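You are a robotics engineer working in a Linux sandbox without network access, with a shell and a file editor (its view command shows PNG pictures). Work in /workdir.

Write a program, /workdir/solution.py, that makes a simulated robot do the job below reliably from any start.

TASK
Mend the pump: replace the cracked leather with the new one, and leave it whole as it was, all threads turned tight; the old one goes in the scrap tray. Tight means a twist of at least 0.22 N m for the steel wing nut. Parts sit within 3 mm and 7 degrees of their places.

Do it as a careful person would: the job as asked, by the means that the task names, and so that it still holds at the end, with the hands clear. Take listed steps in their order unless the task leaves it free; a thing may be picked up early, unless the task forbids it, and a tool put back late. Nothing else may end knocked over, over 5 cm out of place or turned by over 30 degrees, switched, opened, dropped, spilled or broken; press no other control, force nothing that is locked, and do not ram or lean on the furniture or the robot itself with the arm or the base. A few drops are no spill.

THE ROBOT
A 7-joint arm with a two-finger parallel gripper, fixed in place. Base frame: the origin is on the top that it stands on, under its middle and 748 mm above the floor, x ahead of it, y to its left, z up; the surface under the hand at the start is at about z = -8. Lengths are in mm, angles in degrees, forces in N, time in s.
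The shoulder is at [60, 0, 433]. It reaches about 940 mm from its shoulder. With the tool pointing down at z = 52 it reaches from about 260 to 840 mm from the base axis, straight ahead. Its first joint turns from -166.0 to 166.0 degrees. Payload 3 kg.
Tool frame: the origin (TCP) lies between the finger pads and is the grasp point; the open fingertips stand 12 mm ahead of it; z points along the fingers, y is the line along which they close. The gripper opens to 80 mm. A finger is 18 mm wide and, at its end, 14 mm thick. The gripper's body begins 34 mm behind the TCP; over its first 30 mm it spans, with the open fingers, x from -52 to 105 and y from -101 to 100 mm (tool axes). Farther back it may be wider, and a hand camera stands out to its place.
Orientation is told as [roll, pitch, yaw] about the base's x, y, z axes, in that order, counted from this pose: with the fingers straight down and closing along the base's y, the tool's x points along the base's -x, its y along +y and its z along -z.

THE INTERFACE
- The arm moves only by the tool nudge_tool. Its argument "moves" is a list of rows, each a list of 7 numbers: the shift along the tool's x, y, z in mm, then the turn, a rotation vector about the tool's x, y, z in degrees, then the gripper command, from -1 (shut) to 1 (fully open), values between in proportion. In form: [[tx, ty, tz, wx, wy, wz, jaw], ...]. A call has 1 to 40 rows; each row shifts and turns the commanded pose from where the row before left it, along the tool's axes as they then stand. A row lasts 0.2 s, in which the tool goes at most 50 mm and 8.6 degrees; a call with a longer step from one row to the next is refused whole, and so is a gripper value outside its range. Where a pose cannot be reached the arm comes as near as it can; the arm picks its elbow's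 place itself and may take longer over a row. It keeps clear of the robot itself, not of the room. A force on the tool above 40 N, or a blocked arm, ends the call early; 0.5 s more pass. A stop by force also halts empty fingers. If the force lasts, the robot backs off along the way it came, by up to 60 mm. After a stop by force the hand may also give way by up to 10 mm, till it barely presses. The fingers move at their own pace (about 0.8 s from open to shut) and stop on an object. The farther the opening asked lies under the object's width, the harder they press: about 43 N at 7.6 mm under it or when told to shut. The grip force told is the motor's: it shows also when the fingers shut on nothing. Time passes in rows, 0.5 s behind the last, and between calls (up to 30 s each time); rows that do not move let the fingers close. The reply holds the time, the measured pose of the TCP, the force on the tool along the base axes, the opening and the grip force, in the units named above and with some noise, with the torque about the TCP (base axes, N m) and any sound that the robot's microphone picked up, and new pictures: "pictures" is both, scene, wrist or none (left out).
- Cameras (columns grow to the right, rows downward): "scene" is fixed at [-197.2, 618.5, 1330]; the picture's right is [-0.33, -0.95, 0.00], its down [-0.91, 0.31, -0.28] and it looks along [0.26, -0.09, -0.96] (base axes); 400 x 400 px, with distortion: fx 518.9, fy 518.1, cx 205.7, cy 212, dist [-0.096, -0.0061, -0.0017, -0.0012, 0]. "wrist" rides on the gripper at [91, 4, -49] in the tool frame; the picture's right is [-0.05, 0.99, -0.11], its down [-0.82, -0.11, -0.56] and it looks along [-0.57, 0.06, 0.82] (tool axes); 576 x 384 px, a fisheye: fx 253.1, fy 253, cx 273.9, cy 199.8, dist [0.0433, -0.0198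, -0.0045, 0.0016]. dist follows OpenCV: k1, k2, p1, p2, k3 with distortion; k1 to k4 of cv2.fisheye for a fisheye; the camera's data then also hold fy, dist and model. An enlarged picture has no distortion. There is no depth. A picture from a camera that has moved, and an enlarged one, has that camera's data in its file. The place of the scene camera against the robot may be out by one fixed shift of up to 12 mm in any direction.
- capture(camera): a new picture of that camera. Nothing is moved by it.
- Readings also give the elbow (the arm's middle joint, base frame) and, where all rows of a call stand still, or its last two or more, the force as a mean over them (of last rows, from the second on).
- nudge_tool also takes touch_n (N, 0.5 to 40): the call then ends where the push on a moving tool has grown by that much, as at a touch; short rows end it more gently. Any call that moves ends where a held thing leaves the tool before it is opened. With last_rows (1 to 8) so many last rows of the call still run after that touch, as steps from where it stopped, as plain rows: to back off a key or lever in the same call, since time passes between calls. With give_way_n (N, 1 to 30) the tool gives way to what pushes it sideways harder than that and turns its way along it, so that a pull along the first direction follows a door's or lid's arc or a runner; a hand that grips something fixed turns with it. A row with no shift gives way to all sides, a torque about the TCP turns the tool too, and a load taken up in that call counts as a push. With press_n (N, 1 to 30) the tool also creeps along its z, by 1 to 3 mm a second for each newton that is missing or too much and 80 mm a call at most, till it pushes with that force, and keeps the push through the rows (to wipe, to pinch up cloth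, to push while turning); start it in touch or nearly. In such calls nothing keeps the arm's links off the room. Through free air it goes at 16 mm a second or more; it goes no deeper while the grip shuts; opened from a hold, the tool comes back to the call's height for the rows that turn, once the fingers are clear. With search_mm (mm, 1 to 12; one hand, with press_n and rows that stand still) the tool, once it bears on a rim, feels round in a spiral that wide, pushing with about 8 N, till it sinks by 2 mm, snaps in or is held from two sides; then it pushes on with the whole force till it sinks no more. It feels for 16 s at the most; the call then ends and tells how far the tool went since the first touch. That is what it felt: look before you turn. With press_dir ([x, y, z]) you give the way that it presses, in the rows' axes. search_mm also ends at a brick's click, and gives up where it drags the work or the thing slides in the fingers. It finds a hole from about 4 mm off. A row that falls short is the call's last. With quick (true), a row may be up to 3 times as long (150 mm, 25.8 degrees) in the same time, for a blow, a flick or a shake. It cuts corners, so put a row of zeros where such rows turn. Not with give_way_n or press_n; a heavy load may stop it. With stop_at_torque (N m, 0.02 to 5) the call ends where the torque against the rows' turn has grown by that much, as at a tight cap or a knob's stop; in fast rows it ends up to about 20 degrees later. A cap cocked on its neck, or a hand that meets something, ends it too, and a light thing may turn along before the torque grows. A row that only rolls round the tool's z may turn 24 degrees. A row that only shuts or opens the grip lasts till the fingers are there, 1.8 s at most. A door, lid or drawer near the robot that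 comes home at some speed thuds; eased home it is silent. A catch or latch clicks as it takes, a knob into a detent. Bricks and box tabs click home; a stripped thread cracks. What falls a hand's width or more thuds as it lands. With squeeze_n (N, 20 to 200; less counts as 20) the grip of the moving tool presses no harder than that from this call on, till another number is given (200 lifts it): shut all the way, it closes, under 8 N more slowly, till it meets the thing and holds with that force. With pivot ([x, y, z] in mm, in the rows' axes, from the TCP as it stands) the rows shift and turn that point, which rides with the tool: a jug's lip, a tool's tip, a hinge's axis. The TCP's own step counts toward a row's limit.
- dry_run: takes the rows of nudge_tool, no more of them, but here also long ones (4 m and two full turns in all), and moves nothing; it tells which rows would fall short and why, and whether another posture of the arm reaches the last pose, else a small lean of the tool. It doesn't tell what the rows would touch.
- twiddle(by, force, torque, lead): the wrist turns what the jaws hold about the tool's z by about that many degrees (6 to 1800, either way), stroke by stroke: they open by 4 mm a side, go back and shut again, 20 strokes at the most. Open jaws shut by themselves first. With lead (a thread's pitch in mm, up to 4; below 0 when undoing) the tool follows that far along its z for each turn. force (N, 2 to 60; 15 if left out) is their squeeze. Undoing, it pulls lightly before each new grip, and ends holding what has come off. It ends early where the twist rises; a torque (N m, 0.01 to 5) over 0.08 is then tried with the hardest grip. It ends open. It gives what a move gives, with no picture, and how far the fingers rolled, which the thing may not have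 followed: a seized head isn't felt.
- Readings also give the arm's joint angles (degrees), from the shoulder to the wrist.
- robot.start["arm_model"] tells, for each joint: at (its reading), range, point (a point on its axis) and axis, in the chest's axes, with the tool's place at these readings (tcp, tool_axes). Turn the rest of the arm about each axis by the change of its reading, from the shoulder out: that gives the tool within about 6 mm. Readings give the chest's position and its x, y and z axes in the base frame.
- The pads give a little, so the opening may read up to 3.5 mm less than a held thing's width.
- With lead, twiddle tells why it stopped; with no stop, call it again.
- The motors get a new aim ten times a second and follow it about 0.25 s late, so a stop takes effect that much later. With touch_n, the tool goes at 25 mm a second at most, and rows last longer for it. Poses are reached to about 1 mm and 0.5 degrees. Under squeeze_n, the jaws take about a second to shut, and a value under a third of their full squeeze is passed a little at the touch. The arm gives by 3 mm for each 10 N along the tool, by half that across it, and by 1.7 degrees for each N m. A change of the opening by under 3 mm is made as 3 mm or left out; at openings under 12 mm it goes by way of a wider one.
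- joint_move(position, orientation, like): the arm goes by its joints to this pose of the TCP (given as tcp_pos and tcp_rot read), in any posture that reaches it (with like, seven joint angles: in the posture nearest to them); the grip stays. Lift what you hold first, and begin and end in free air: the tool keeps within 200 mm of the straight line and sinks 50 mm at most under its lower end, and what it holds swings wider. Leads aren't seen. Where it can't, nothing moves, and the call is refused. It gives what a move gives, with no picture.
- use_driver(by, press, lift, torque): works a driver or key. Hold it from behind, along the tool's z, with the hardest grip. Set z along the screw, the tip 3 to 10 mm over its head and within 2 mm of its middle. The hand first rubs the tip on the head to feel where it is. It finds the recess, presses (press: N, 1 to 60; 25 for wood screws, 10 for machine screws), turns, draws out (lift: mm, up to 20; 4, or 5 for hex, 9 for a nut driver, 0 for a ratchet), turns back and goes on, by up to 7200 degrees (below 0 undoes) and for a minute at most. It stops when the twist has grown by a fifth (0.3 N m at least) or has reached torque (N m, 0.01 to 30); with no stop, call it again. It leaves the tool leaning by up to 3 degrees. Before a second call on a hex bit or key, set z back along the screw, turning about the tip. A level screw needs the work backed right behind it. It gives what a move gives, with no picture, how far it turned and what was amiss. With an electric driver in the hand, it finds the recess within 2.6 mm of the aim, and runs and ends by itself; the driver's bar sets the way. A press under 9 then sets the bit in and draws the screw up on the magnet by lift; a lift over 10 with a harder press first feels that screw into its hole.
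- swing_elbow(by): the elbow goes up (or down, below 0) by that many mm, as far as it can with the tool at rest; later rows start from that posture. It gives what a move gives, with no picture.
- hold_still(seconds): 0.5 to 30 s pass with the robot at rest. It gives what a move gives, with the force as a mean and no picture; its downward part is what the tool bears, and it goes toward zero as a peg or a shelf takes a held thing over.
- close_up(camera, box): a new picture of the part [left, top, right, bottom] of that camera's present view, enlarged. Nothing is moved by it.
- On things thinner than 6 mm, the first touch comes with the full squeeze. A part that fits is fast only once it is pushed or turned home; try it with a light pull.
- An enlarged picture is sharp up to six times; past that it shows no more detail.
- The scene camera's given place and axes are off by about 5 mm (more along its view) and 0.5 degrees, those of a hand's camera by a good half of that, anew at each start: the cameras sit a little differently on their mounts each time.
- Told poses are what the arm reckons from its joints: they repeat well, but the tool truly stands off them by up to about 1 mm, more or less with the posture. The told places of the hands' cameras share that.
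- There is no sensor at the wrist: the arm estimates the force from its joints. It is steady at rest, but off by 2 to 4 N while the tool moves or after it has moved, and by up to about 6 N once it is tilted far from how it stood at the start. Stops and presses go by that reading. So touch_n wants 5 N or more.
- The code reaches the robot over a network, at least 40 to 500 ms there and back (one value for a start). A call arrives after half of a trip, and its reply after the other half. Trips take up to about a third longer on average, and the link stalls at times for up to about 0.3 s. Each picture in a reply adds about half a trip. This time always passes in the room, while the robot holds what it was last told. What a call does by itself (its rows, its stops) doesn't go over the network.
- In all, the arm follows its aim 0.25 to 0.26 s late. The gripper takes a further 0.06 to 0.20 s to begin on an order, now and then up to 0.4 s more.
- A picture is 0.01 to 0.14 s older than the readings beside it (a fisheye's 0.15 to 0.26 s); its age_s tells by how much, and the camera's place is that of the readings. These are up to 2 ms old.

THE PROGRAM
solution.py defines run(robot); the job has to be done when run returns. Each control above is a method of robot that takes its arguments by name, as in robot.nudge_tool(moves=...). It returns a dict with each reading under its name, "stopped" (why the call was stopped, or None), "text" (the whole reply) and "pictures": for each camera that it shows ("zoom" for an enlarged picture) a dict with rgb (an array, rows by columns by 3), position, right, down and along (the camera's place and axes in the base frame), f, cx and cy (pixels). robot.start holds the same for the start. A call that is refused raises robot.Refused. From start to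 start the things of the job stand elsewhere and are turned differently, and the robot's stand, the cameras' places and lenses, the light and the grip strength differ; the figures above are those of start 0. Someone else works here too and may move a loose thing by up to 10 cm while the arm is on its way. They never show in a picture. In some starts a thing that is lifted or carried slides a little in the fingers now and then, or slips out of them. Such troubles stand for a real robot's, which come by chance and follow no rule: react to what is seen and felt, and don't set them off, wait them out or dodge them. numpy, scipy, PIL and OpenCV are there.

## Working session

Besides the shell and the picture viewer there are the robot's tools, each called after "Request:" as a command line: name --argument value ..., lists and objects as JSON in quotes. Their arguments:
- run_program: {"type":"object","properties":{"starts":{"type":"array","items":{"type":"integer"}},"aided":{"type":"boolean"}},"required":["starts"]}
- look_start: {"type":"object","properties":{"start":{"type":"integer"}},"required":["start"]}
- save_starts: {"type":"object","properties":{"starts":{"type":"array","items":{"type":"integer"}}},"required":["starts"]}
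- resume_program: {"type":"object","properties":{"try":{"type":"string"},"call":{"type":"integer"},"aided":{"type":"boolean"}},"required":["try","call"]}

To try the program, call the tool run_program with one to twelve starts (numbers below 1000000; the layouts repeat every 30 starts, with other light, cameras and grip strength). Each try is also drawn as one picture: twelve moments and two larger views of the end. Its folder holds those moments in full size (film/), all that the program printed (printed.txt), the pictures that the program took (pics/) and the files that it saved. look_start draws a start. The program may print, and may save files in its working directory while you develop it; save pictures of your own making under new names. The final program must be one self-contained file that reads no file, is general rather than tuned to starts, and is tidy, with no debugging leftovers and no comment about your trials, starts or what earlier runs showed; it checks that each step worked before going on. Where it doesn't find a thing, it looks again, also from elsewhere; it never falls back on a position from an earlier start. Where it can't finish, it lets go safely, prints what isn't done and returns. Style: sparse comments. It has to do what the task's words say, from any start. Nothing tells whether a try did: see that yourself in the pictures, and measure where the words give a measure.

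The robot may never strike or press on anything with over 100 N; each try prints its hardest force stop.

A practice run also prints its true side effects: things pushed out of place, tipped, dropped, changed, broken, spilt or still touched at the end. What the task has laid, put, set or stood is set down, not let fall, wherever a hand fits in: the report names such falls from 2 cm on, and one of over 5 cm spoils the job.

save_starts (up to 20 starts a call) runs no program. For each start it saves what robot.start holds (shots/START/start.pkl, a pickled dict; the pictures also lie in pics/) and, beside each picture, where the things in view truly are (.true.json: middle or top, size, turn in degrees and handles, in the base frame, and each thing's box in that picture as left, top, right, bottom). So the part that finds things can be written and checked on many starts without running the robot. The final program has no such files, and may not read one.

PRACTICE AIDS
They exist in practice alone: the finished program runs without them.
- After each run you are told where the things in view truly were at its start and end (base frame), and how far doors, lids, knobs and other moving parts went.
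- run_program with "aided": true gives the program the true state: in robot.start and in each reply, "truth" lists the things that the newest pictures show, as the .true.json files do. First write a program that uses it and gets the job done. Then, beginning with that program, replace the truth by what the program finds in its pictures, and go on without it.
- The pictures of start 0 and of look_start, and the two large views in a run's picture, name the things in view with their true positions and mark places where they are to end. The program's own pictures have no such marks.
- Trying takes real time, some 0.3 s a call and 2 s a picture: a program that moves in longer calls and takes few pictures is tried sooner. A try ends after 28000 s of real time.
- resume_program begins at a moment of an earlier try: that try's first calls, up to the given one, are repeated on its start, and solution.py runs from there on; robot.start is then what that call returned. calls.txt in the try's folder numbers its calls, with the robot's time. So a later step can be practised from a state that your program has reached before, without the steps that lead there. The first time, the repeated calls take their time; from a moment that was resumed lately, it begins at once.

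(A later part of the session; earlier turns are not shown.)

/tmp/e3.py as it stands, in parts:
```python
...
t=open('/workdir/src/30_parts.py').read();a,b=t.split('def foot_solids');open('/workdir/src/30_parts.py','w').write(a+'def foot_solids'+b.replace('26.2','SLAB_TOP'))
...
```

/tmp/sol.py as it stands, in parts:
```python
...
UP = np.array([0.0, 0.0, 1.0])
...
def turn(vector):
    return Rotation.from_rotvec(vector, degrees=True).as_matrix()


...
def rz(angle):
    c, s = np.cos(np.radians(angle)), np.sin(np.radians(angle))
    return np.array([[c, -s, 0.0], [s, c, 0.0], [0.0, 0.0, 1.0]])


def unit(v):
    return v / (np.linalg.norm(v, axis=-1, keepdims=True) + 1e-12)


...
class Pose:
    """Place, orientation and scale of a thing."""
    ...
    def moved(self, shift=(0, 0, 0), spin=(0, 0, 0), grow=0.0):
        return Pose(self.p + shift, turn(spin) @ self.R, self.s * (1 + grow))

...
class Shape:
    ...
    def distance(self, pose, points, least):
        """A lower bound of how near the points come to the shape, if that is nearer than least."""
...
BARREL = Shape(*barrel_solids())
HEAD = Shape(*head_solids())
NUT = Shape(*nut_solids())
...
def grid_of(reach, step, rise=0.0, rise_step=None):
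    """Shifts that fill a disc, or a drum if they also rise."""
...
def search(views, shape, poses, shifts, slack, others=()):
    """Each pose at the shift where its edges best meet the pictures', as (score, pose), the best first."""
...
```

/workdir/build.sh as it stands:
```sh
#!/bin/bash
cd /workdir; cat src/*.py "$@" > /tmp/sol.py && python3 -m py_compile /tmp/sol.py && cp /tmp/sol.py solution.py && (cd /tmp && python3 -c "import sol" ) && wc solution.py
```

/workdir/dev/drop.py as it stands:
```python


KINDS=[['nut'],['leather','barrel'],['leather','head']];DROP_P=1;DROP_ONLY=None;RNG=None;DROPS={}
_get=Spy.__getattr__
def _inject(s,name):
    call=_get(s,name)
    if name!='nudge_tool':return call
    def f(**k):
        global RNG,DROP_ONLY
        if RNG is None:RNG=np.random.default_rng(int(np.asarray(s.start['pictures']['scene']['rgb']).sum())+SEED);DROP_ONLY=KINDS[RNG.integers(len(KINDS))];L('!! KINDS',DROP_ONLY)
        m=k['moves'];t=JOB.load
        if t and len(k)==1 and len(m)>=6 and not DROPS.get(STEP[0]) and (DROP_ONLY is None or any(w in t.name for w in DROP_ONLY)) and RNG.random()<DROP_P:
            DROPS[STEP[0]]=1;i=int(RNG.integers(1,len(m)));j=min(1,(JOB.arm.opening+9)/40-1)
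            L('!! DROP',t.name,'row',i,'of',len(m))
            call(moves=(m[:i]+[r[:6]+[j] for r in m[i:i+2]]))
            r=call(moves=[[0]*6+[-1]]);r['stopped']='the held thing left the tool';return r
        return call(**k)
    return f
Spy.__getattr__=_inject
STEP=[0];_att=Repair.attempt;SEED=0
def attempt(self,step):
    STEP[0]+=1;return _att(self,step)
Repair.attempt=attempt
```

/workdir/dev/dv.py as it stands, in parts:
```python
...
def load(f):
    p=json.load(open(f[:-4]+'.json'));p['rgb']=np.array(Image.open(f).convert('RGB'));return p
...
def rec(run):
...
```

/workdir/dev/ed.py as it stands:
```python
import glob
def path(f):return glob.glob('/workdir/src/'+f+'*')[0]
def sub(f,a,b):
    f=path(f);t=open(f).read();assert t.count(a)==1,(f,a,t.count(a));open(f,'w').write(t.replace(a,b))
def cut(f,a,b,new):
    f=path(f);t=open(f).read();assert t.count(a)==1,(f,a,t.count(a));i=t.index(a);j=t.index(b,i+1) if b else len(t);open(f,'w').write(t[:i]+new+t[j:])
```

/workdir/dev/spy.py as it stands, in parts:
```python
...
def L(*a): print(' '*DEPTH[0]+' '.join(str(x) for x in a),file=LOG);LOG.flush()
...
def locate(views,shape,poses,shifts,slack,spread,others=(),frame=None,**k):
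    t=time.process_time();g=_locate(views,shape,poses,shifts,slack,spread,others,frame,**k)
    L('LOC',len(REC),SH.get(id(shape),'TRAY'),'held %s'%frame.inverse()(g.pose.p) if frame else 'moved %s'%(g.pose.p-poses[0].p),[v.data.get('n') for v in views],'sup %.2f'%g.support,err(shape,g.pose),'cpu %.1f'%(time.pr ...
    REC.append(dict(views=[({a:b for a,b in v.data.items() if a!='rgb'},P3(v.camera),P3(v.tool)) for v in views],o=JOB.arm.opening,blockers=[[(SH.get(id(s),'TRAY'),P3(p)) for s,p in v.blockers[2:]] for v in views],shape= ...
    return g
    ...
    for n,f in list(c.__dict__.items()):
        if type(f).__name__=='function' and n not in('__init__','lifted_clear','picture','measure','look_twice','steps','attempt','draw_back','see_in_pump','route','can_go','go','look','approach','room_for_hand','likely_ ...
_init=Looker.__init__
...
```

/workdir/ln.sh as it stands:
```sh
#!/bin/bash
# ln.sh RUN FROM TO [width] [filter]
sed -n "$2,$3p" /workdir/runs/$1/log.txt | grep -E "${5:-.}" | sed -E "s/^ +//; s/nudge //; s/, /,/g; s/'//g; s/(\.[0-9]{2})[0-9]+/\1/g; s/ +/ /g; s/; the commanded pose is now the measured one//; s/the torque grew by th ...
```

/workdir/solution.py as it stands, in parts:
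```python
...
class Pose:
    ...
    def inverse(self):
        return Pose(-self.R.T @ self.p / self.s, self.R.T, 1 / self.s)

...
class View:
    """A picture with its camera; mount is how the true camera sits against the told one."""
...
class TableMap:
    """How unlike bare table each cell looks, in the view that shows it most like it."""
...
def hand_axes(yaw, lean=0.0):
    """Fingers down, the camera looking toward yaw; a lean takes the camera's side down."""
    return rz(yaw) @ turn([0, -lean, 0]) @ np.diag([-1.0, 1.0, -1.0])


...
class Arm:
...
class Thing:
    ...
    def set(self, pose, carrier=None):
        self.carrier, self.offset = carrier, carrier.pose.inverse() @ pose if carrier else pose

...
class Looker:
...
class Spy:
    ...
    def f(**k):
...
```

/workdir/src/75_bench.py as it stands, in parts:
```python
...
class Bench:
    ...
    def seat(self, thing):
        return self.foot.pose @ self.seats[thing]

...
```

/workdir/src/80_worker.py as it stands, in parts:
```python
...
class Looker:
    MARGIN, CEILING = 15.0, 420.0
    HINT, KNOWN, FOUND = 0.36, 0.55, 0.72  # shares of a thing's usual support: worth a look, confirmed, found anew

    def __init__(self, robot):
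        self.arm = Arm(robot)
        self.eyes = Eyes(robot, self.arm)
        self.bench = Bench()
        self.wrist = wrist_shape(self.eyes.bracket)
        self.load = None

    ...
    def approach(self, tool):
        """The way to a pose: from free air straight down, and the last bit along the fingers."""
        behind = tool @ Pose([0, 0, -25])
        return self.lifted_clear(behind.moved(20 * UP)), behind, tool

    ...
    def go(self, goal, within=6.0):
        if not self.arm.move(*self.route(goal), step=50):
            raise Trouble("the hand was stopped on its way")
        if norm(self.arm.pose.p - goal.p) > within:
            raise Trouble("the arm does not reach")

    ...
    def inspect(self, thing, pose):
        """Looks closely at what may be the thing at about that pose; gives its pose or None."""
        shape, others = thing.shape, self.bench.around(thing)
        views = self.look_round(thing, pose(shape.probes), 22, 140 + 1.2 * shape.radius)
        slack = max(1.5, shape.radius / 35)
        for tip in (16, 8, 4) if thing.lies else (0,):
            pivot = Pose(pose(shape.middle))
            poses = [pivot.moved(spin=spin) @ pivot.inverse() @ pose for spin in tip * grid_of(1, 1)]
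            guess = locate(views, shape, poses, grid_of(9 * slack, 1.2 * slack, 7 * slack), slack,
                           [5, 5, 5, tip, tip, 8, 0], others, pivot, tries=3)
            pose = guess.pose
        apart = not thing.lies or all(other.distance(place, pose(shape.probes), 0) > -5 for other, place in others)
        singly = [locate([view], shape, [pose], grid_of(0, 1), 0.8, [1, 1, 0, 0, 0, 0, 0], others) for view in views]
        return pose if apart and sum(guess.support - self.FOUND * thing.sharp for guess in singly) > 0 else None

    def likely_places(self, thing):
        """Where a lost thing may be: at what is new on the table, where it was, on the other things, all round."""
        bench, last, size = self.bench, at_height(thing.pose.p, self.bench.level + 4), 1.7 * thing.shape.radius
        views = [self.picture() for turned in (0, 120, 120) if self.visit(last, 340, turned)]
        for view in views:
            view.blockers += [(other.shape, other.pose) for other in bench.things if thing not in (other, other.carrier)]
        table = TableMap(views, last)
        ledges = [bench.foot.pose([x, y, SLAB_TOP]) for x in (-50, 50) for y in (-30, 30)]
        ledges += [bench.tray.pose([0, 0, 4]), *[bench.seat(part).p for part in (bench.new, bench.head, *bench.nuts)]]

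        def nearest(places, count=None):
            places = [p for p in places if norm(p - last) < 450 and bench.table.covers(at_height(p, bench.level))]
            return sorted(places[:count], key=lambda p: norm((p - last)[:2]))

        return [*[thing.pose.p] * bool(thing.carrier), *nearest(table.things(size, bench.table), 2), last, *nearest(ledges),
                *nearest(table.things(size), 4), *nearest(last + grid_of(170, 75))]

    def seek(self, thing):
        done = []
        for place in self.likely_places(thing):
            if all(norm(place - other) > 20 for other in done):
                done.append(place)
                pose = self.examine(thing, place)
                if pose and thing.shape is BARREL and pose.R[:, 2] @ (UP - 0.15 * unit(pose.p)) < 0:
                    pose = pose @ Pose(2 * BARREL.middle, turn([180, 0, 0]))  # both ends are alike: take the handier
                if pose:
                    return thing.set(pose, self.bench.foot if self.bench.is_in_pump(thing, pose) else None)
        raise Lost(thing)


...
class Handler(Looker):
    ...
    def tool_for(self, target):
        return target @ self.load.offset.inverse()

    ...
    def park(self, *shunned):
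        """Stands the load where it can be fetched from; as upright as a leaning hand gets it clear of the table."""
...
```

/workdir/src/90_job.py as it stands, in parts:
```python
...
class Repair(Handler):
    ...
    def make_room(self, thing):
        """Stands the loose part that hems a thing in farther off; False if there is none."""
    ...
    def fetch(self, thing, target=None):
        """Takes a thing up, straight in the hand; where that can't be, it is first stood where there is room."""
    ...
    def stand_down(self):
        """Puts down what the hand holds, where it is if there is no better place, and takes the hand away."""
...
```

View /workdir/v/a.png

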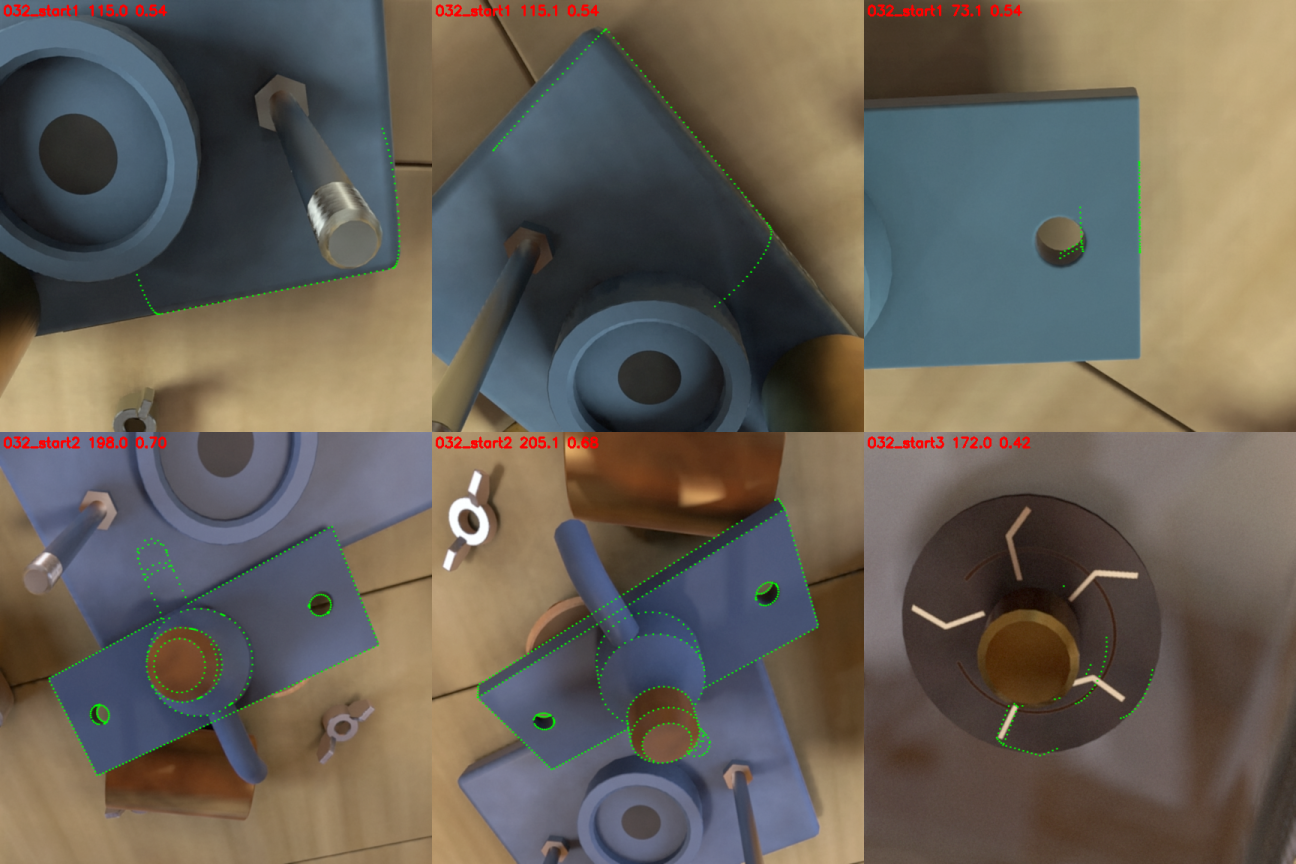

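```bash
cd /workdir/dev && cat > tmp.py <<'E'
from ed import *
cut('80','''            guess = locate(views, shape, poses, grid_of(9 * slack''','''    def likely_places''','''            pose = locate(views, shape, poses, grid_of(9 * slack, 1.2 * slack, 7 * slack), slack,
                          [5, 5, 5, tip, tip, 8, 0], others, pivot, tries=3).pose
        if shape is HEAD:
            sides = [pose, pose.moved(spin=180 * pose.R[:, 2])]
            pose = search(views, SPOUT, sides, grid_of(0, 1), 1.2, [(HEAD, pose)])[0][1]
        if shape is BARREL and pose.R[:, 2] @ (UP - 0.15 * unit(pose.p)) < 0:
            pose = pose @ Pose(2 * BARREL.middle, turn([180, 0, 0]))  # both ends are alike: take the handier
        support = min((locate([view], shape, [pose], grid_of(0, 1), 1, [2, 2, 2, 4, 4, 4, 0], others, pivot).support
                       for view in views), default=0)
        overlaps = [other for other, place in others if thing.lies and other.distance(place, pose(shape.probes), 0) < -5]
        return pose if shape not in overlaps and support > (self.SURE if overlaps else self.FOUND) * thing.sharp else None

''')
sub('80','''                if pose and thing.shape is BARREL and pose.R[:, 2] @ (UP - 0.15 * unit(pose.p)) < 0:
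                    pose = pose @ Pose(2 * BARREL.middle, turn([180, 0, 0]))  # both ends are alike: take the handier
''','')
sub('80','''    HINT, KNOWN, FOUND = 0.36, 0.55, 0.72  # shares of a thing's usual support: worth a look, confirmed, found anew''','''    HINT, KNOWN, FOUND, SURE = 0.36, 0.55, 0.68, 0.85  # shares of a thing's usual support''')
sub('30','''PIPES =''','''SPOUT = Shape(*HEAD.solids[-3:])
PIPES =''')
E
python3 tmp.py && cat > t4.py <<'E'
from dv import *
for run,I in(('032_start2',[198,205,213,179,182,88]),('032_start1',[130,57]),('032_start3',[83])):
    R,get=rec(run)
    for i in I:
        x=get(i);pose=x.pose;sides=[pose,pose.moved(spin=180*pose.R[:,2])]
        print(run,i,[round(search(x.views,SPOUT,[s],grid_of(0,1),1.2,[(HEAD,pose)])[0][0],2) for s in sides])
E
python3 t4.py
cat > cycle.py <<'E'


_steps=Repair.steps
def steps(self):
    global RNG,DROP_ONLY
    RNG=np.random.default_rng(int(np.asarray(SPY.start['pictures']['scene']['rgb']).sum())+SEED);DROP_ONLY=['none'];LIMIT[0]=1800
    b=self.bench;S=_steps(self);self.TRIES=4
    def carry(t):
        global DROP_ONLY
        DROP_ONLY=['none']
        self.fetch(t,None if t.shape is NUT or t is b.old else b.seat(t))
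        DROP_ONLY=None
        if not DROPS.get(STEP[0]):
            if t.shape is NUT:b.seats[t].R=rz(t.pose.yaw-b.foot.pose.yaw+30)
            self.go(self.approach(self.tool_for(b.seat(t)))[0])
        DROP_ONLY=['none']
        self.park();L('!! RECOVERED',t.name)
    def cyc(t):
        if t in BAD:return
        try:self.attempt(functools.partial(carry,t))
        except Trouble as e:
            L('!! FAILED',t.name,e);BAD.append(t);self.lost=[];self.stand_down()
    BAD=[];C=lambda t,n:[('c',functools.partial(cyc,t))]*n
    if RNG.random()<.5:return S[:2]+C(b.nuts[0],8)+S[2:3]+C(b.nuts[1],8)
    return S[:4]+C(b.head,2)+S[4:5]+C(b.barrel,2)+S[5:6]+C(b.new,8)
Repair.steps=steps
E
cd .. && sed -i "s/'look_twice','steps'/'look_twice','look_round','steps'/" dev/spy.py && ./build.sh dev/spy.py dev/drop.py dev/cycle.py && cat dev/off.py | head -40
```

```text
032_start2 198 [np.float64(-0.01), np.float64(0.29)]
032_start2 205 [np.float64(-0.01), np.float64(0.29)]
032_start2 213 [np.float64(-0.01), np.float64(0.28)]
032_start2 179 [np.float64(-0.02), np.float64(0.25)]
032_start2 182 [np.float64(0.28), np.float64(-0.02)]
032_start2 88 [np.float64(0.32), np.float64(-0.0)]
032_start1 130 [np.float64(0.28), np.float64(0.02)]
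032_start1 57 [np.float64(0.27), np.float64(-0.01)]
032_start3 83 [np.float64(0.27), np.float64(-0.02)]
 1718  9626 87426 solution.py
from dv import *
class Fake:
    Refused=KeyError
    def __init__(s,n): s.start=pickle.load(open(f'/workdir/shots/{n}/start.pkl','rb'))
    def dry_run(s,moves): return {'text':''}
def world(n):
    J=Repair(Fake(n));T=truth(n);b=J.bench
    br=T['brass pump barrel'];f=T['hand pump foot'];s=f['size'][0]/180;z=f['foot_top_z'][0]
    b.foot.set(Pose([*br['centre'][:2],z],rz(f['yaw']),s))
    l=T['new leather'];b.new.set(Pose([*l['centre'][:2],l['foot_top_z'][0]],rz(l['yaw']),s))
    return J,T
if __name__=='__main__':
    for n in range(30):
        try:J,T=world(n)
        except Exception as e: print(n,repr(e));continue
        b=J.bench;t=b.new;out=[]
        fingers=finger_shape(round(J.open_width(t)))
        for lean in (0,12,22,30):
            best=None
            for a in range(0,360,6):
                R=hand_axes(a,lean);tool=Pose(t.pose([0,0,t.pinch-lean/25])-6*R[:,2],R)
                if abs(J.arm.wrist_twist(tool))>155:continue
                c=(b.clearance(J.wrist,tool,[(STAND,ORIGIN)],30) if 0 else STAND.distance(ORIGIN,tool(J.wrist.probes),30),b.clearance(J.wrist,tool,b.around(t),25),b.clearance(fingers,tool,b.around(t),8),a)
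                if best is None or c[0]>best[0]:best=c
            out.append('%d: st %.0f body %.0f tip %.0f a%d'%(lean,*best))
        print(n,t.pose.p,'r%.0f'%J.arm.radius(t.pose.p),'direct',len(J.grasps(t,t.pose,b.seat(t))),' | '.join(out))
```

```bash
cd /workdir/dev && cat > smoke.py <<'E'
import sys,pickle,json,os,traceback
os.makedirs('/tmp/smoke',exist_ok=True);os.chdir('/tmp/smoke')
exec(compile(open('/workdir/solution.py').read(),'/workdir/solution.py','exec'))
class Fake:
    Refused=KeyError
    def __init__(s,n):
        s.start=pickle.load(open(f'/workdir/shots/{n}/start.pkl','rb'));s.pose=Arm(s).pose;s.o=80;s.br=s.pose.inverse()@View(s.start['pictures']['wrist']).told
    def dry_run(s,moves): return {'text':''}
    def rd(s):return dict(s.start,tcp_pos=s.pose.p.round(1).tolist(),tcp_rot=Rotation.from_matrix(s.pose.R@hand_axes(0)).as_euler('xyz',degrees=True).round(1).tolist(),opening=s.o,stopped=None,text='',pictures={})
    def nudge_tool(s,moves,**k):
        for r in moves:s.pose=s.pose@Pose(r[:3],turn(r[3:6]));s.o=max(J.gape-11,40*(r[6]+1))
        return s.rd()
    def hold_still(s,**k):return s.rd()
    def joint_move(s,**k):return s.rd()
    def capture(s,camera,**k):
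        c=s.pose@s.br;p=dict(s.start['pictures']['wrist'],position=c.p,right=c.R[:,0],down=c.R[:,1],along=c.R[:,2])
        return dict(pictures=dict(zoom=p,wrist=p,scene=s.start['pictures']['scene']))
    close_up=capture
n=4;T={t['name']:t for c in('scene','wrist') for t in json.load(open(f'/workdir/shots/{n}/pics/000_{c}.true.json'))['things']}
F=Fake(n)
if 'Spy' in globals():F=SPY=Spy(F)
J=Repair(F);b=J.bench;J.steps()
br=T['brass pump barrel'];f=T['hand pump foot'];s=f['size'][0]/180;z=f['foot_top_z'][0]
b.foot.set(Pose([*br['centre'][:2],z],rz(f['yaw']),s));P=b.foot.pose
def reset():
    for t,p in((b.new,[100,-250,0]),(b.head,[-20,-160,0]),(b.barrel,[-150,-160,0]),(b.nuts[0],[-20,-210,0]),(b.nuts[1],[-220,-110,0]),(b.tray,[-220,0,0]),(b.leaflet,[0,300,0])):t.set(P@Pose(p))
    b.old.set(b.seat(b.old),b.foot);J.load=None
b.table=TableMap([],P.p);b.table.room[:]=100;Looker.HINT=Looker.KNOWN=Looker.FOUND=Looker.SURE=-1;J.threads={t:7 for t in b.nuts};DROP_ONLY=['none']
for c in sys.argv[1:]:
    reset()
    try:print(c,'->',eval(c))
    except Trouble as e:print(c,'Trouble',e)
    except Exception:traceback.print_exc()
E
python3 smoke.py 'J.size_up(b.new)' 'J.size_up(b.old)' 'J.size_up(b.head)' 'J.make_room(b.nuts[0])' 'J.fetch(b.nuts[0])' 'J.seek(b.head)' 'J.seek(b.barrel)' 'J.seek(b.tray)' 'J.visit(P.p,300)' 'J.scrap(b.old)' 'J.fit_part(b.new)'
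```

```text
J.size_up(b.new) -> False
J.size_up(b.old) -> True
J.size_up(b.head) -> True
J.make_room(b.nuts[0]) -> True
J.fetch(b.nuts[0]) -> None
J.seek(b.head) -> None
J.seek(b.barrel) -> None
J.seek(b.tray) -> None
J.visit(P.p,300) -> True
J.scrap(b.old) -> None
J.fit_part(b.new) Trouble the hand finds no grip on the new leather
```

Request:
run_program --starts '[1,2,3,4,5,7,8,9,11,26,27,28]' --aided true

```text
start 1: the program ran to its end; ended at 1800 s after 1134 calls; force stops 0; side effects: pp barrel was dropped, not set down; pp head was dropped, not set down; picture: runs/033_start1/film.png
truly, at the start (base frame, mm): hand pump foot middle [225.0, 459.0, 63.0], turned -126.0 degrees; new leather middle [-11.0, 255.0, 14.0], turned -134.0 degrees; brass pump barrel middle [214.0, 467.0, 73.0], turned -126.0 degrees; blue pump head middle [201.0, 477.0, 133.0], turned -126.0 degrees; steel wing nut middle [246.0, 510.0, 130.0], turned -126.0 degrees; steel wing nut middle [183.0, 423.0, 130.0], turned -126.0 degrees; scrap top [386.0, 601.0, -1.0], turned -121.0 degrees; hand pump leaflet middle [486.0, 312.0, 128.0], turned -158.0 degrees
truly, at the end (base frame, mm): hand pump foot middle [225.0, 459.0, 63.0], turned -126.0 degrees; new leather middle [191.0, 575.0, 5.0], turned 122.0 degrees; brass pump barrel middle [286.0, 563.0, 18.0], turned -152.0 degrees; blue pump head middle [-45.0, 581.0, 31.0], turned -103.0 degrees; steel wing nut middle [120.0, 641.0, 5.0], turned -89.0 degrees; steel wing nut middle [109.0, 580.0, 2.0], turned -177.0 degrees; cracked leather middle [394.0, 602.0, 9.0], turned -126.0 degrees; scrap top [396.0, 603.0, -1.0], turned -120.0 degrees; scrap tray middle [396.0, 603.0, 9.0], turned -120.0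 degrees; hand pump leaflet middle [486.0, 312.0, 128.0], turned -158.0 degrees; spares board middle [-11.0, 255.0, -1.0], turned -134.0 degrees
Stopped: dev time limit. Not done: c; c; c; c; c; c.

start 2: the program ran to its end; ended at 1090 s after 633 calls; force stops 0; side effects: none; picture: runs/033_start2/film.png
truly, at the start (base frame, mm): hand pump foot middle [294.0, 424.0, 70.0], turned -80.0 degrees; new leather middle [222.0, 132.0, 19.0], turned -92.0 degrees; brass pump barrel middle [280.0, 421.0, 80.0], turned -80.0 degrees; blue pump head middle [263.0, 418.0, 142.0], turned -80.0 degrees; steel wing nut middle [271.0, 476.0, 139.0], turned -80.0 degrees; steel wing nut middle [290.0, 366.0, 139.0], turned -80.0 degrees; scrap top [233.0, 621.0, 3.0], turned -84.0 degrees
truly, at the end (base frame, mm): hand pump foot middle [294.0, 424.0, 70.0], turned -80.0 degrees; new leather middle [175.0, 445.0, 12.0], turned -114.0 degrees; brass pump barrel middle [150.0, 551.0, 23.0], turned -126.0 degrees; blue pump head middle [113.0, 420.0, 38.0], turned -95.0 degrees; steel wing nut middle [124.0, 362.0, 7.0], turned -95.0 degrees; steel wing nut middle [133.0, 459.0, 7.0], turned -51.0 degrees; cracked leather middle [231.0, 620.0, 14.0], turned -80.0 degrees; scrap top [233.0, 621.0, 3.0], turned -84.0 degrees; hand pump leaflet middle [517.0, 384.0, 132.0], turned -90.0 degrees; scrap tray middle [233.0, 621.0, 13.0], turned -84.0 degrees; spares board middle [222.0, 132.0, 4.0], turned -92.0 degrees
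The pump is mended: new leather in, both wing nuts tight, the cracked leather in the scrap tray.

start 3: the program ran to its end; ended at 1808 s after 1161 calls; force stops 0; side effects: none; picture: runs/033_start3/film.png
truly, at the start (base frame, mm): hand pump foot middle [172.0, 490.0, 63.0], turned -141.0 degrees; new leather middle [-74.0, 302.0, 12.0], turned -136.0 degrees; brass pump barrel middle [163.0, 501.0, 73.0], turned -141.0 degrees; blue pump head middle [152.0, 515.0, 136.0], turned -142.0 degrees; steel wing nut middle [207.0, 536.0, 132.0], turned -141.0 degrees; steel wing nut middle [119.0, 466.0, 132.0], turned -141.0 degrees; scrap top [298.0, 621.0, -4.0], turned -141.0 degrees; hand pump leaflet middle [382.0, 319.0, 124.0], turned -121.0 degrees; scrap tray middle [298.0, 621.0, 5.0], turned -141.0 degrees
truly, at the end (base frame, mm): hand pump foot middle [172.0, 490.0, 63.0], turned -141.0 degrees; new leather middle [163.0, 501.0, 41.0], turned -147.0 degrees; brass pump barrel middle [143.0, 646.0, 16.0], turned 36.0 degrees; blue pump head middle [-76.0, 565.0, 29.0], turned -122.0 degrees; steel wing nut middle [44.0, 641.0, 2.0], turned 75.0 degrees; steel wing nut middle [74.0, 659.0, 2.0], turned 72.0 degrees; cracked leather middle [301.0, 621.0, 6.0], turned -142.0 degrees; scrap top [298.0, 621.0, -4.0], turned -141.0 degrees; scrap tray middle [298.0, 621.0, 5.0], turned -141.0 degrees; hand pump leaflet middle [382.0, 319.0, 124.0], turned -121.0 degrees; spares board middle [-74.0, 302.0, -3.0], turned -136.0 degrees
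Stopped: dev time limit. Not done: c; c; c; c; c.

start 4: the program ran to its end; ended at 1800 s after 1028 calls; force stops 0; side effects: none; picture: runs/033_start4/film.png
truly, at the start (base frame, mm): hand pump foot middle [389.0, -276.0, 70.0], turned 129.0 degrees; new leather middle [228.0, -21.0, 15.0], turned 130.0 degrees; brass pump barrel middle [400.0, -267.0, 81.0], turned 129.0 degrees; blue pump head middle [414.0, -255.0, 147.0], turned 129.0 degrees; steel wing nut middle [437.0, -312.0, 143.0], turned 129.0 degrees; steel wing nut middle [362.0, -221.0, 143.0], turned 129.0 degrees; scrap top [548.0, -423.0, 0.0], turned 122.0 degrees; hand pump leaflet middle [210.0, -446.0, 128.0], turned 121.0 degrees
truly, at the end (base frame, mm): hand pump foot middle [389.0, -276.0, 70.0], turned 129.0 degrees; new leather middle [485.0, -192.0, 9.0], turned 143.0 degrees; brass pump barrel middle [615.0, -111.0, 36.0], turned 176.0 degrees; blue pump head middle [660.0, -246.0, 35.0], turned 146.0 degrees; steel wing nut middle [541.0, -141.0, 7.0], turned 170.0 degrees; steel wing nut middle [555.0, -201.0, 7.0], turned 162.0 degrees; cracked leather middle [548.0, -426.0, 11.0], turned 130.0 degrees; scrap top [548.0, -424.0, 0.0], turned 122.0 degrees; scrap tray middle [548.0, -424.0, 11.0], turned 122.0 degrees; spares board middle [228.0, -21.0, 0.0], turned 130.0 degrees; hand pump leaflet middle [210.0, -446.0, 128.0], turned 121.0 degrees
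Stopped: dev time limit. Not done: c; c; c; c; c; c.

start 5: the program ran to its end; ended at 1804 s after 1193 calls; force stops 0; side effects: none; picture: runs/033_start5/film.png
truly, at the start (base frame, mm): hand pump foot middle [379.0, 234.0, 76.0], turned -179.0 degrees; new leather middle [68.0, 276.0, 20.0], turned -178.0 degrees; brass pump barrel middle [378.0, 249.0, 86.0], turned -179.0 degrees; blue pump head middle [378.0, 267.0, 153.0], turned -179.0 degrees; steel wing nut middle [438.0, 250.0, 149.0], turned -179.0 degrees; steel wing nut middle [319.0, 247.0, 149.0], turned -179.0 degrees; scrap top [569.0, 257.0, 4.0], turned 174.0 degrees; hand pump leaflet middle [441.0, -31.0, 132.0], turned 170.0 degrees; scrap tray middle [569.0, 257.0, 15.0], turned 174.0 degrees
truly, at the end (base frame, mm): hand pump foot middle [379.0, 234.0, 76.0], turned -179.0 degrees; new leather middle [347.0, 379.0, 13.0], turned -20.0 degrees; brass pump barrel middle [390.0, 490.0, 41.0], turned -24.0 degrees; blue pump head middle [570.0, 446.0, 40.0], turned -158.0 degrees; steel wing nut middle [362.0, 452.0, 9.0], turned -18.0 degrees; steel wing nut middle [430.0, 398.0, 9.0], turned -56.0 degrees; cracked leather middle [607.0, 245.0, 15.0], turned 180.0 degrees; scrap top [606.0, 246.0, 4.0], turned 159.0 degrees; scrap tray middle [606.0, 246.0, 15.0], turned 159.0 degrees; spares board middle [68.0, 276.0, 4.0], turned -178.0 degrees
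Stopped: dev time limit. Not done: c; c; c; c.

start 7: the program ran to its end; ended at 1236 s after 803 calls; force stops 0; side effects: none; picture: runs/033_start7/film.png
truly, at the start (base frame, mm): hand pump foot middle [493.0, 197.0, 72.0], turned 172.0 degrees; new leather middle [187.0, 251.0, 13.0], turned 178.0 degrees; brass pump barrel middle [495.0, 212.0, 83.0], turned 172.0 degrees; blue pump head middle [498.0, 232.0, 153.0], turned 172.0 degrees; steel wing nut middle [557.0, 204.0, 149.0], turned 172.0 degrees; steel wing nut middle [433.0, 221.0, 149.0], turned 172.0 degrees; scrap top [725.0, 203.0, -4.0], turned 156.0 degrees; hand pump leaflet middle [534.0, -54.0, 125.0], turned 165.0 degrees
truly, at the end (base frame, mm): hand pump foot middle [493.0, 197.0, 72.0], turned 172.0 degrees; new leather middle [187.0, 251.0, 13.0], turned 178.0 degrees; brass pump barrel middle [495.0, 212.0, 83.0], turned 172.0 degrees; blue pump head middle [498.0, 232.0, 153.0], turned 172.0 degrees; steel wing nut middle [577.0, 431.0, 2.0], turned 165.0 degrees; steel wing nut middle [553.0, 366.0, 4.0], turned 134.0 degrees; scrap top [725.0, 203.0, -4.0], turned 156.0 degrees; scrap tray middle [725.0, 203.0, 5.0], turned 156.0 degrees
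The pump is mended: new leather in, both wing nuts tight, the cracked leather in the scrap tray.

start 8: the program ran to its end; ended at 876 s after 517 calls; force stops 0; side effects: none; picture: runs/033_start8/film.png
truly, at the start (base frame, mm): hand pump foot middle [386.0, -312.0, 73.0], turned 123.0 degrees; new leather middle [251.0, -19.0, 14.0], turned 130.0 degrees; brass pump barrel middle [399.0, -304.0, 85.0], turned 123.0 degrees; blue pump head middle [415.0, -293.0, 155.0], turned 123.0 degrees; steel wing nut middle [433.0, -357.0, 151.0], turned 123.0 degrees; steel wing nut middle [365.0, -251.0, 151.0], turned 123.0 degrees; scrap top [585.0, -452.0, -2.0], turned 111.0 degrees; hand pump leaflet middle [214.0, -438.0, 126.0], turned 132.0 degrees
truly, at the end (base frame, mm): hand pump foot middle [386.0, -312.0, 73.0], turned 123.0 degrees; new leather middle [251.0, -19.0, 14.0], turned 130.0 degrees; brass pump barrel middle [399.0, -304.0, 85.0], turned 123.0 degrees; blue pump head middle [416.0, -293.0, 155.0], turned 123.0 degrees; steel wing nut middle [559.0, -260.0, 3.0], turned -136.0 degrees; steel wing nut middle [399.0, -253.0, 150.0], turned 177.0 degrees; scrap top [585.0, -452.0, -2.0], turned 111.0 degrees; scrap tray middle [585.0, -452.0, 8.0], turned 111.0 degrees
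The pump is mended: new leather in, both wing nuts tight, the cracked leather in the scrap tray.

start 9: the program ran to its end; ended at 823 s after 430 calls; force stops 0; side effects: pp nut was dropped, not set down; picture: runs/033_start9/film.png
truly, at the start (base frame, mm): hand pump foot middle [73.0, -569.0, 70.0], turned 126.0 degrees; new leather middle [-58.0, -284.0, 12.0], turned 128.0 degrees; brass pump barrel middle [85.0, -560.0, 81.0], turned 126.0 degrees; blue pump head middle [101.0, -548.0, 151.0], turned 126.0 degrees; steel wing nut middle [121.0, -610.0, 147.0], turned 126.0 degrees; steel wing nut middle [48.0, -509.0, 147.0], turned 126.0 degrees; scrap top [264.0, -738.0, -5.0], turned 152.0 degrees
truly, at the end (base frame, mm): hand pump foot middle [73.0, -569.0, 70.0], turned 126.0 degrees; new leather middle [-58.0, -284.0, 12.0], turned 128.0 degrees; brass pump barrel middle [85.0, -560.0, 81.0], turned 126.0 degrees; blue pump head middle [101.0, -548.0, 151.0], turned 126.0 degrees; steel wing nut middle [122.0, -711.0, 0.0], turned 113.0 degrees; steel wing nut middle [114.0, -447.0, 0.0], turned 4.0 degrees; scrap top [264.0, -738.0, -5.0], turned 152.0 degrees; scrap tray middle [264.0, -738.0, 6.0], turned 152.0 degrees; hand pump leaflet middle [-162.0, -657.0, 123.0], turned 124.0 degrees
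The pump is mended: new leather in, both wing nuts tight, the cracked leather in the scrap tray.

start 11: the program ran to its end; ended at 1810 s after 937 calls; force stops 0; side effects: none; picture: runs/033_start11/film.png
truly, at the start (base frame, mm): hand pump foot middle [464.0, 25.0, 72.0], turned 172.0 degrees; new leather middle [175.0, 107.0, 14.0], turned 178.0 degrees; brass pump barrel middle [466.0, 40.0, 83.0], turned 172.0 degrees; blue pump head middle [469.0, 59.0, 152.0], turned 172.0 degrees; steel wing nut middle [527.0, 31.0, 148.0], turned 172.0 degrees; steel wing nut middle [405.0, 48.0, 148.0], turned 172.0 degrees; scrap top [713.0, 70.0, -2.0], turned -174.0 degrees
truly, at the end (base frame, mm): hand pump foot middle [464.0, 25.0, 72.0], turned 172.0 degrees; new leather middle [175.0, 107.0, 14.0], turned 178.0 degrees; brass pump barrel middle [566.0, 258.0, 42.0], turned 117.0 degrees; blue pump head middle [467.0, 222.0, 17.0], turned -146.0 degrees; steel wing nut middle [539.0, 280.0, 5.0], turned -16.0 degrees; steel wing nut middle [539.0, 190.0, 5.0], turned -157.0 degrees; scrap top [713.0, 70.0, -2.0], turned -174.0 degrees; scrap tray middle [713.0, 70.0, 7.0], turned -174.0 degrees
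Stopped: dev time limit. Not done: take off the barrel; c; c; scrap the cracked leather; c; c; c; c; c; c; c; c.

start 26: the program ran to its end; ended at 1258 s after 826 calls; force stops 0; side effects: none; picture: runs/033_start26/film.png
truly, at the start (base frame, mm): hand pump foot middle [273.0, 333.0, 65.0], turned -65.0 degrees; new leather middle [201.0, 21.0, 13.0], turned -94.0 degrees; brass pump barrel middle [261.0, 327.0, 76.0], turned -65.0 degrees; blue pump head middle [244.0, 319.0, 140.0], turned -65.0 degrees; steel wing nut middle [237.0, 379.0, 137.0], turned -65.0 degrees; steel wing nut middle [285.0, 274.0, 137.0], turned -65.0 degrees; scrap top [263.0, 554.0, -4.0], turned -93.0 degrees; scrap tray middle [263.0, 554.0, 6.0], turned -93.0 degrees; hand pump leaflet middle [506.0, 296.0, 125.0], turned -95.0 degrees
truly, at the end (base frame, mm): hand pump foot middle [273.0, 333.0, 65.0], turned -65.0 degrees; new leather middle [261.0, 327.0, 43.0], turned -64.0 degrees; brass pump barrel middle [163.0, 431.0, 17.0], turned 151.0 degrees; blue pump head middle [-60.0, 491.0, 31.0], turned 107.0 degrees; steel wing nut middle [30.0, 341.0, 3.0], turned 164.0 degrees; steel wing nut middle [90.0, 340.0, 3.0], turned 168.0 degrees; cracked leather middle [262.0, 554.0, 7.0], turned -65.0 degrees; scrap top [263.0, 554.0, -4.0], turned -93.0 degrees; scrap tray middle [263.0, 554.0, 6.0], turned -93.0 degrees; hand pump leaflet middle [506.0, 296.0, 125.0], turned -95.0 degrees
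The pump is mended: new leather in, both wing nuts tight, the cracked leather in the scrap tray.

start 27: the program ran to its end; ended at 1162 s after 707 calls; force stops 1, the hardest at 50 N; side effects: none; picture: runs/033_start27/film.png
truly, at the start (base frame, mm): hand pump foot middle [453.0, 87.0, 69.0], turned -174.0 degrees; new leather middle [172.0, 160.0, 15.0], turned 173.0 degrees; brass pump barrel middle [452.0, 101.0, 80.0], turned -174.0 degrees; blue pump head middle [450.0, 119.0, 145.0], turned -174.0 degrees; steel wing nut middle [509.0, 107.0, 141.0], turned -174.0 degrees; steel wing nut middle [394.0, 95.0, 141.0], turned -174.0 degrees; scrap top [679.0, 81.0, 0.0], turned 157.0 degrees; spares board middle [172.0, 160.0, 0.0], turned 173.0 degrees
truly, at the end (base frame, mm): hand pump foot middle [459.0, 73.0, 69.0], turned 176.0 degrees; new leather middle [172.0, 160.0, 15.0], turned 173.0 degrees; brass pump barrel middle [456.0, 354.0, 36.0], turned -121.0 degrees; blue pump head middle [586.0, 310.0, 35.0], turned -126.0 degrees; steel wing nut middle [419.0, 266.0, 7.0], turned 61.0 degrees; steel wing nut middle [462.0, 348.0, 4.0], turned -129.0 degrees; cracked leather middle [461.0, 87.0, 47.0], turned 175.0 degrees; scrap top [679.0, 81.0, 0.0], turned 157.0 degrees
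Stopped: the barrel is not where it should be. Not done: take off the barrel; c; c; scrap the cracked leather; c; c; c; c; c; c; c; c.

start 28: the program ran to its end; ended at 1800 s after 1222 calls; force stops 0; side effects: pp leather is still touched; pp leather was dropped, not set down; picture: runs/033_start28/film.png
truly, at the start (base frame, mm): hand pump foot middle [234.0, 444.0, 73.0], turned -134.0 degrees; new leather middle [19.0, 257.0, 16.0], turned -134.0 degrees; brass pump barrel middle [223.0, 454.0, 84.0], turned -134.0 degrees; blue pump head middle [209.0, 467.0, 152.0], turned -134.0 degrees; steel wing nut middle [265.0, 498.0, 149.0], turned -134.0 degrees; steel wing nut middle [181.0, 410.0, 149.0], turned -134.0 degrees; scrap top [400.0, 572.0, -1.0], turned -102.0 degrees
truly, at the end (base frame, mm): hand pump foot middle [234.0, 444.0, 73.0], turned -134.0 degrees; new leather middle [99.0, 504.0, 15.0], turned -121.0 degrees; brass pump barrel middle [60.0, 640.0, 37.0], turned -138.0 degrees; blue pump head middle [240.0, 655.0, 36.0], turned -140.0 degrees; steel wing nut middle [51.0, 586.0, 4.0], turned -146.0 degrees; steel wing nut middle [98.0, 590.0, 7.0], turned 157.0 degrees; cracked leather middle [402.0, 573.0, 11.0], turned -134.0 degrees; scrap top [400.0, 572.0, -1.0], turned -102.0 degrees; spares board middle [19.0, 257.0, 0.0], turned -134.0 degrees; scrap tray middle [400.0, 572.0, 9.0], turned -102.0 degrees; hand pump leaflet middle [468.0, 268.0, 128.0], turned -134.0 degrees
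Stopped: dev time limit. Not done: c; c; c; c.
```

```bash
cd /workdir && cat > cy.sh <<'E'
#!/bin/bash
# cy.sh RUN : compact outcome of drop cycles
for d in /workdir/runs/$1_start*; do echo -n "$(basename $d | sed 's/.*start//'): "; grep -nE '!!|force on|> make_room' $d/log.txt | sed -E "s/: *!! /:/; s/(first|second) wing nut/N/g; s/pump's head/H/; s/barrel/B/; s/new leather/L/; s/cracked leather/O/; s/ row.*//; s/Lost the (.*) is not.*/lost\1/; s/Trouble the hand cannot get at the /noget/; s/.*RECOVERED.*/OK|/; s/FAILED.*/FAIL|/; s/DROP /D/; s/SystemError.*/T/; s/Trouble the //; s/: *> make_room.*/:room/; s/: *#.*force on.*/:FORCE/" | awk -F: '{k=$NF; if(k!=p && !(k~/^lost/ && p~/^D/)) printf "%s ",$0; p=k}'; echo; done
E
chmod +x cy.sh; ./cy.sh 033
```

```text
1: 627:DH OK| 723:DH OK| 856:DB OK| 1064:DB 1112:room 1116:nogetB 1130:room 1134:nogetB 1135:FAIL| 1257:DL OK| 1443:DL OK| 1545:DL 1598:room 1655:lostN 1690:T 
11: 590:hand was stopped on its way 597:lostN 761:DH 822:room 826:nogetH 840:room 844:nogetH 845:FAIL| 884:lostB 1350:T 
2: 520:DH 567:room 573:nogetH 587:room 593:nogetH 594:FAIL| 656:DB OK| 754:DB 802:room 807:nogetB 821:room 826:nogetB 827:FAIL| 895:fingers miss the L 899:arm does not reach 970:DL 980:FAIL| 
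26: 523:DH OK| 619:DH OK| 792:DB 839:room 887:nogetB 901:room 905:nogetB 906:FAIL| 1037:DL OK| 1162:DL 1218:room 1223:nogetL 1235:lostL 1236:FAIL| 
27: 531:DH 569:     # 406 nudge 14  t 686.9 [369.7, 134.5, 161.0] [0.0, -18.7, 156.6] F [0.2, 3.2, 2.0] Tz 0.42 o 38.9 g 0.1 stopped in 570:hand was stopped on its way OK| 743:DH OK| 832:lostB 
28: 535:DH OK| 669:DH OK| 841:DB OK| 1025:DB OK| 1256:DL OK| 1360:DL OK| 1462:DL OK| 1610:DL OK| 1750:DL 1817:T OK| 1894:T OK| 
3: 640:DH OK| 802:DH OK| 936:DB OK| 1071:DB 1119:room 1166:nogetB 1180:room 1185:nogetB 1186:FAIL| 1254:DL OK| 1356:DL OK| 1507:DL OK| 1648:DL 1726:T 
4: 646:DH OK| 783:DH OK| 917:DB OK| 1093:DB OK| 1233:DL OK| 1405:DL OK| 1513:DL 1518:T 
5: 554:DH OK| 689:DH OK| 917:DB OK| 1062:DB OK| 1249:DL OK| 1354:DL OK| 1458:DL OK| 1558:DL OK| 1662:DL 1715:room 1774:lostN 1783:T 
7: 272:DN OK| 436:DN 587:FAIL| 839:DN OK| 998:DN 1131:hand was stopped on its way 1132:FAIL| 1143:lostN 
8: 273:DN 342:room 346:nogetN 360:room 364:nogetN 365:FAIL| 616:DN 744:fingers miss the N 745:FAIL| 
9: 259:DN 306:room 310:nogetN 324:room 328:nogetN 329:FAIL| 575:DN 622:room 626:nogetN 640:room 644:nogetN 645:FAIL| 
```

```bash
cd /workdir && ./ln.sh 033_start7 475 590 135 'LOC|!!|> (fetch|take|park|seek)|^ *= -?[0-9]' | sed 's/ cpu.*//' | head -60
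```

```text
LOC 49 NUT held [ 8.5 -5.2 5.8] [339,342] sup 0.69 err [-0.2 0.3 -0.4] yaw 0.0 tilt 124.5/124
LOC 50 NUT held [ 7.9 -5.7 6.7] [339,342] sup 0.70 err [-0.2 0.3 -0.4] yaw 0.0 tilt 124.5/124
LOC 51 NUT held [ 8. -5.7 6.7] [339,342] sup 0.70 err [-0.2 0.3 -0.4] yaw 0.0 tilt 124.5/124
LOC 52 NUT held [ 8. -5.8 6.7] [339] sup 0.71 err [-0.2 0.3 -0.4] yaw 0.0 tilt 124.3/124
LOC 53 NUT held [ 8.2 -5.4 5.8] [342] sup 0.65 err [ 0.2 0.6 -1.5] yaw -0.0 tilt 125.5/124
> fetch first wing nut
LOC 54 NUT moved [-0.1 0.2 -0. ] [346] sup 0.64 err [-0.3 0.6 -0.4] yaw -0.6 tilt 124.5/124
> take first wing nut
LOC 55 NUT moved [-0.2 -0.3 -0. ] [351] sup 0.74 err [-0.5 0.3 -0.4] yaw -0.2 tilt 124.5/124
> park
LOC 56 NUT held [14.1 -0.2 7.1] [359] sup 0.78 err [-0.3 0.2 0.2] yaw 0.2 tilt 89.5/89
= 0.05
LOC 57 NUT moved [-2.4 -3.1 -0. ] [367] sup 0.38 err [-1. -0.1 0.1] yaw 5.2 tilt 90.0/90
!! Lost the first wing nut is not where it should be
> seek first wing nut
LOC 58 NUT moved [-12.7 -6. -7.4] [380,383] sup 0.15 err [-11.7 -8. -1.2] yaw -15.5 tilt 0.0/90
LOC 59 NUT moved [ 7.6 -16.9 -4.9] [380,383] sup 0.48 err [-0.5 0.6 -0.8] yaw 0.6 tilt 89.9/90
LOC 60 NUT held [ 8.8 -7.9 -0.2] [386,389] sup 0.58 err [-0.6 0.5 -1.1] yaw 0.3 tilt 90.3/90
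LOC 61 NUT held [ 9. -7.7 0.1] [386,389] sup 0.58 err [-0.6 0.5 -1. ] yaw 0.4 tilt 90.3/90
LOC 62 NUT held [ 9. -7.7 0. ] [386,389] sup 0.58 err [-0.6 0.5 -1. ] yaw 0.4 tilt 90.2/90
LOC 63 NUT held [ 9. -7.7 -0.1] [386] sup 0.52 err [-0.5 0.6 -1.1] yaw -0.0 tilt 90.0/90
LOC 64 NUT held [ 8.8 -7.8 -0.5] [389] sup 0.52 err [-0.8 0.5 -1.7] yaw 0.5 tilt 90.9/90
> fetch first wing nut
LOC 65 NUT moved [-0.5 0.3 0. ] [393] sup 0.58 err [-1.2 0.8 -1. ] yaw 0.7 tilt 90.2/90
> take first wing nut
LOC 66 NUT moved [ 2.4 -1.7 0. ] [398] sup 0.75 err [ 1.2 -1. -1. ] yaw 0.6 tilt 90.2/90
> park
LOC 67 NUT held [-13.3 -0.2 13.4] [406] sup 0.72 err [-0.4 0.8 -1.9] yaw -0.5 tilt 10.3/12
= -5.57
LOC 68 NUT moved [-2.1 2. -0. ] [414] sup 0.37 err [-0.3 0.5 0.2] yaw -76.6 tilt 0.0/0
!! Lost the first wing nut is not where it should be
!! FAILED first wing nut the first wing nut is not where it should be
```

```bash
cd /workdir && ./ln.sh 033_start7 1030 1145 135 'LOC|!!|> (fetch|take|park|seek)|^ *= -?[0-9]' | sed 's/ cpu.*//' | head -50;  ./ln.sh 033_start7 1129 1131 300
```

```text
LOC 105 NUT held [ 6.8 -6.5 6.8] [725,728] sup 0.59 err [-1. 0.9 -0.8] yaw 0.4 tilt 123.9/124
LOC 106 NUT held [ 7.3 -6.6 6.6] [725,728] sup 0.59 err [-1. 0.9 -0.8] yaw 0.5 tilt 123.7/124
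LOC 107 NUT held [ 7.3 -6.6 6.6] [725,728] sup 0.59 err [-1. 0.9 -0.8] yaw 0.6 tilt 123.7/124
LOC 108 NUT held [ 7.2 -6.7 6.8] [725] sup 0.67 err [-1.1 0.8 -0.8] yaw 0.4 tilt 124.5/124
LOC 109 NUT held [ 8.1 -6.9 4.1] [728] sup 0.55 err [-0.4 0.7 -3. ] yaw 1.5 tilt 121.6/124
> fetch second wing nut
LOC 110 NUT moved [ 0.4 -0.1 -0. ] [733] sup 0.51 err [-0.7 0.7 -0.8] yaw 1.0 tilt 123.7/124
> take second wing nut
LOC 111 NUT moved [-0.6 0. 0. ] [739] sup 0.68 err [-1.1 0.9 -0.8] yaw 0.1 tilt 123.7/124
> park
LOC 112 NUT held [13.9 -0. 7.3] [747] sup 0.74 err [-0.7 1.1 0.5] yaw 0.0 tilt 90.9/90
= -0.44
LOC 113 NUT moved [-1.2 -3.5 -0. ] [755] sup 0.39 err [-0.3 -0.6 0.1] yaw 5.0 tilt 89.8/90
!! Lost the second wing nut is not where it should be
> seek second wing nut
LOC 114 NUT moved [-14.6 -4. -7. ] [768,771] sup 0.16 err [-13.6 -6. -0.8] yaw -12.7 tilt 0.0/90
LOC 115 NUT moved [ 7.8 -17.5 -4.6] [768,771] sup 0.54 err [ 0. 0.3 -0.9] yaw 0.4 tilt 91.8/90
LOC 116 NUT held [ 8.5 -7.7 0.4] [774,777] sup 0.61 err [-0.3 0.5 -0.5] yaw 0.3 tilt 90.4/90
LOC 117 NUT held [ 8.8 -7.9 0. ] [774,777] sup 0.60 err [-0.3 0.5 -0.5] yaw 0.3 tilt 90.3/90
LOC 118 NUT held [ 8.9 -7.9 0. ] [774,777] sup 0.60 err [-0.3 0.5 -0.5] yaw 0.4 tilt 90.2/90
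LOC 119 NUT held [ 8.9 -7.9 -0.1] [774] sup 0.58 err [-0.2 0.5 -0.7] yaw -0.1 tilt 90.2/90
LOC 120 NUT held [ 8.7 -7.9 -0.6] [777] sup 0.56 err [-0.5 0.5 -1.3] yaw 0.6 tilt 91.0/90
> fetch second wing nut
LOC 121 NUT moved [ 0.1 -0. 0. ] [782] sup 0.59 err [-0.3 0.5 -0.5] yaw 0.6 tilt 90.2/90
> take second wing nut
LOC 122 NUT moved [ 0.3 0.1 -0. ] [788] sup 0.76 err [-0.1 0.4 -0.5] yaw 1.4 tilt 90.2/90
> park
!! Trouble the hand was stopped on its way
!! FAILED second wing nut the hand was stopped on its way
> park
!! Lost the second wing nut is not where it should be
> set_down
# 795 27 t 1223.9 [598.7,412.0,50.9] [-0.3,42.3,120.0] F [-4.6,-2.9,-3.3] Tz 0.32 o 0.0 g 31.1 stopped in row 23: the held thing left the tool j12,-58,69
!! Trouble the hand was stopped on its way
```

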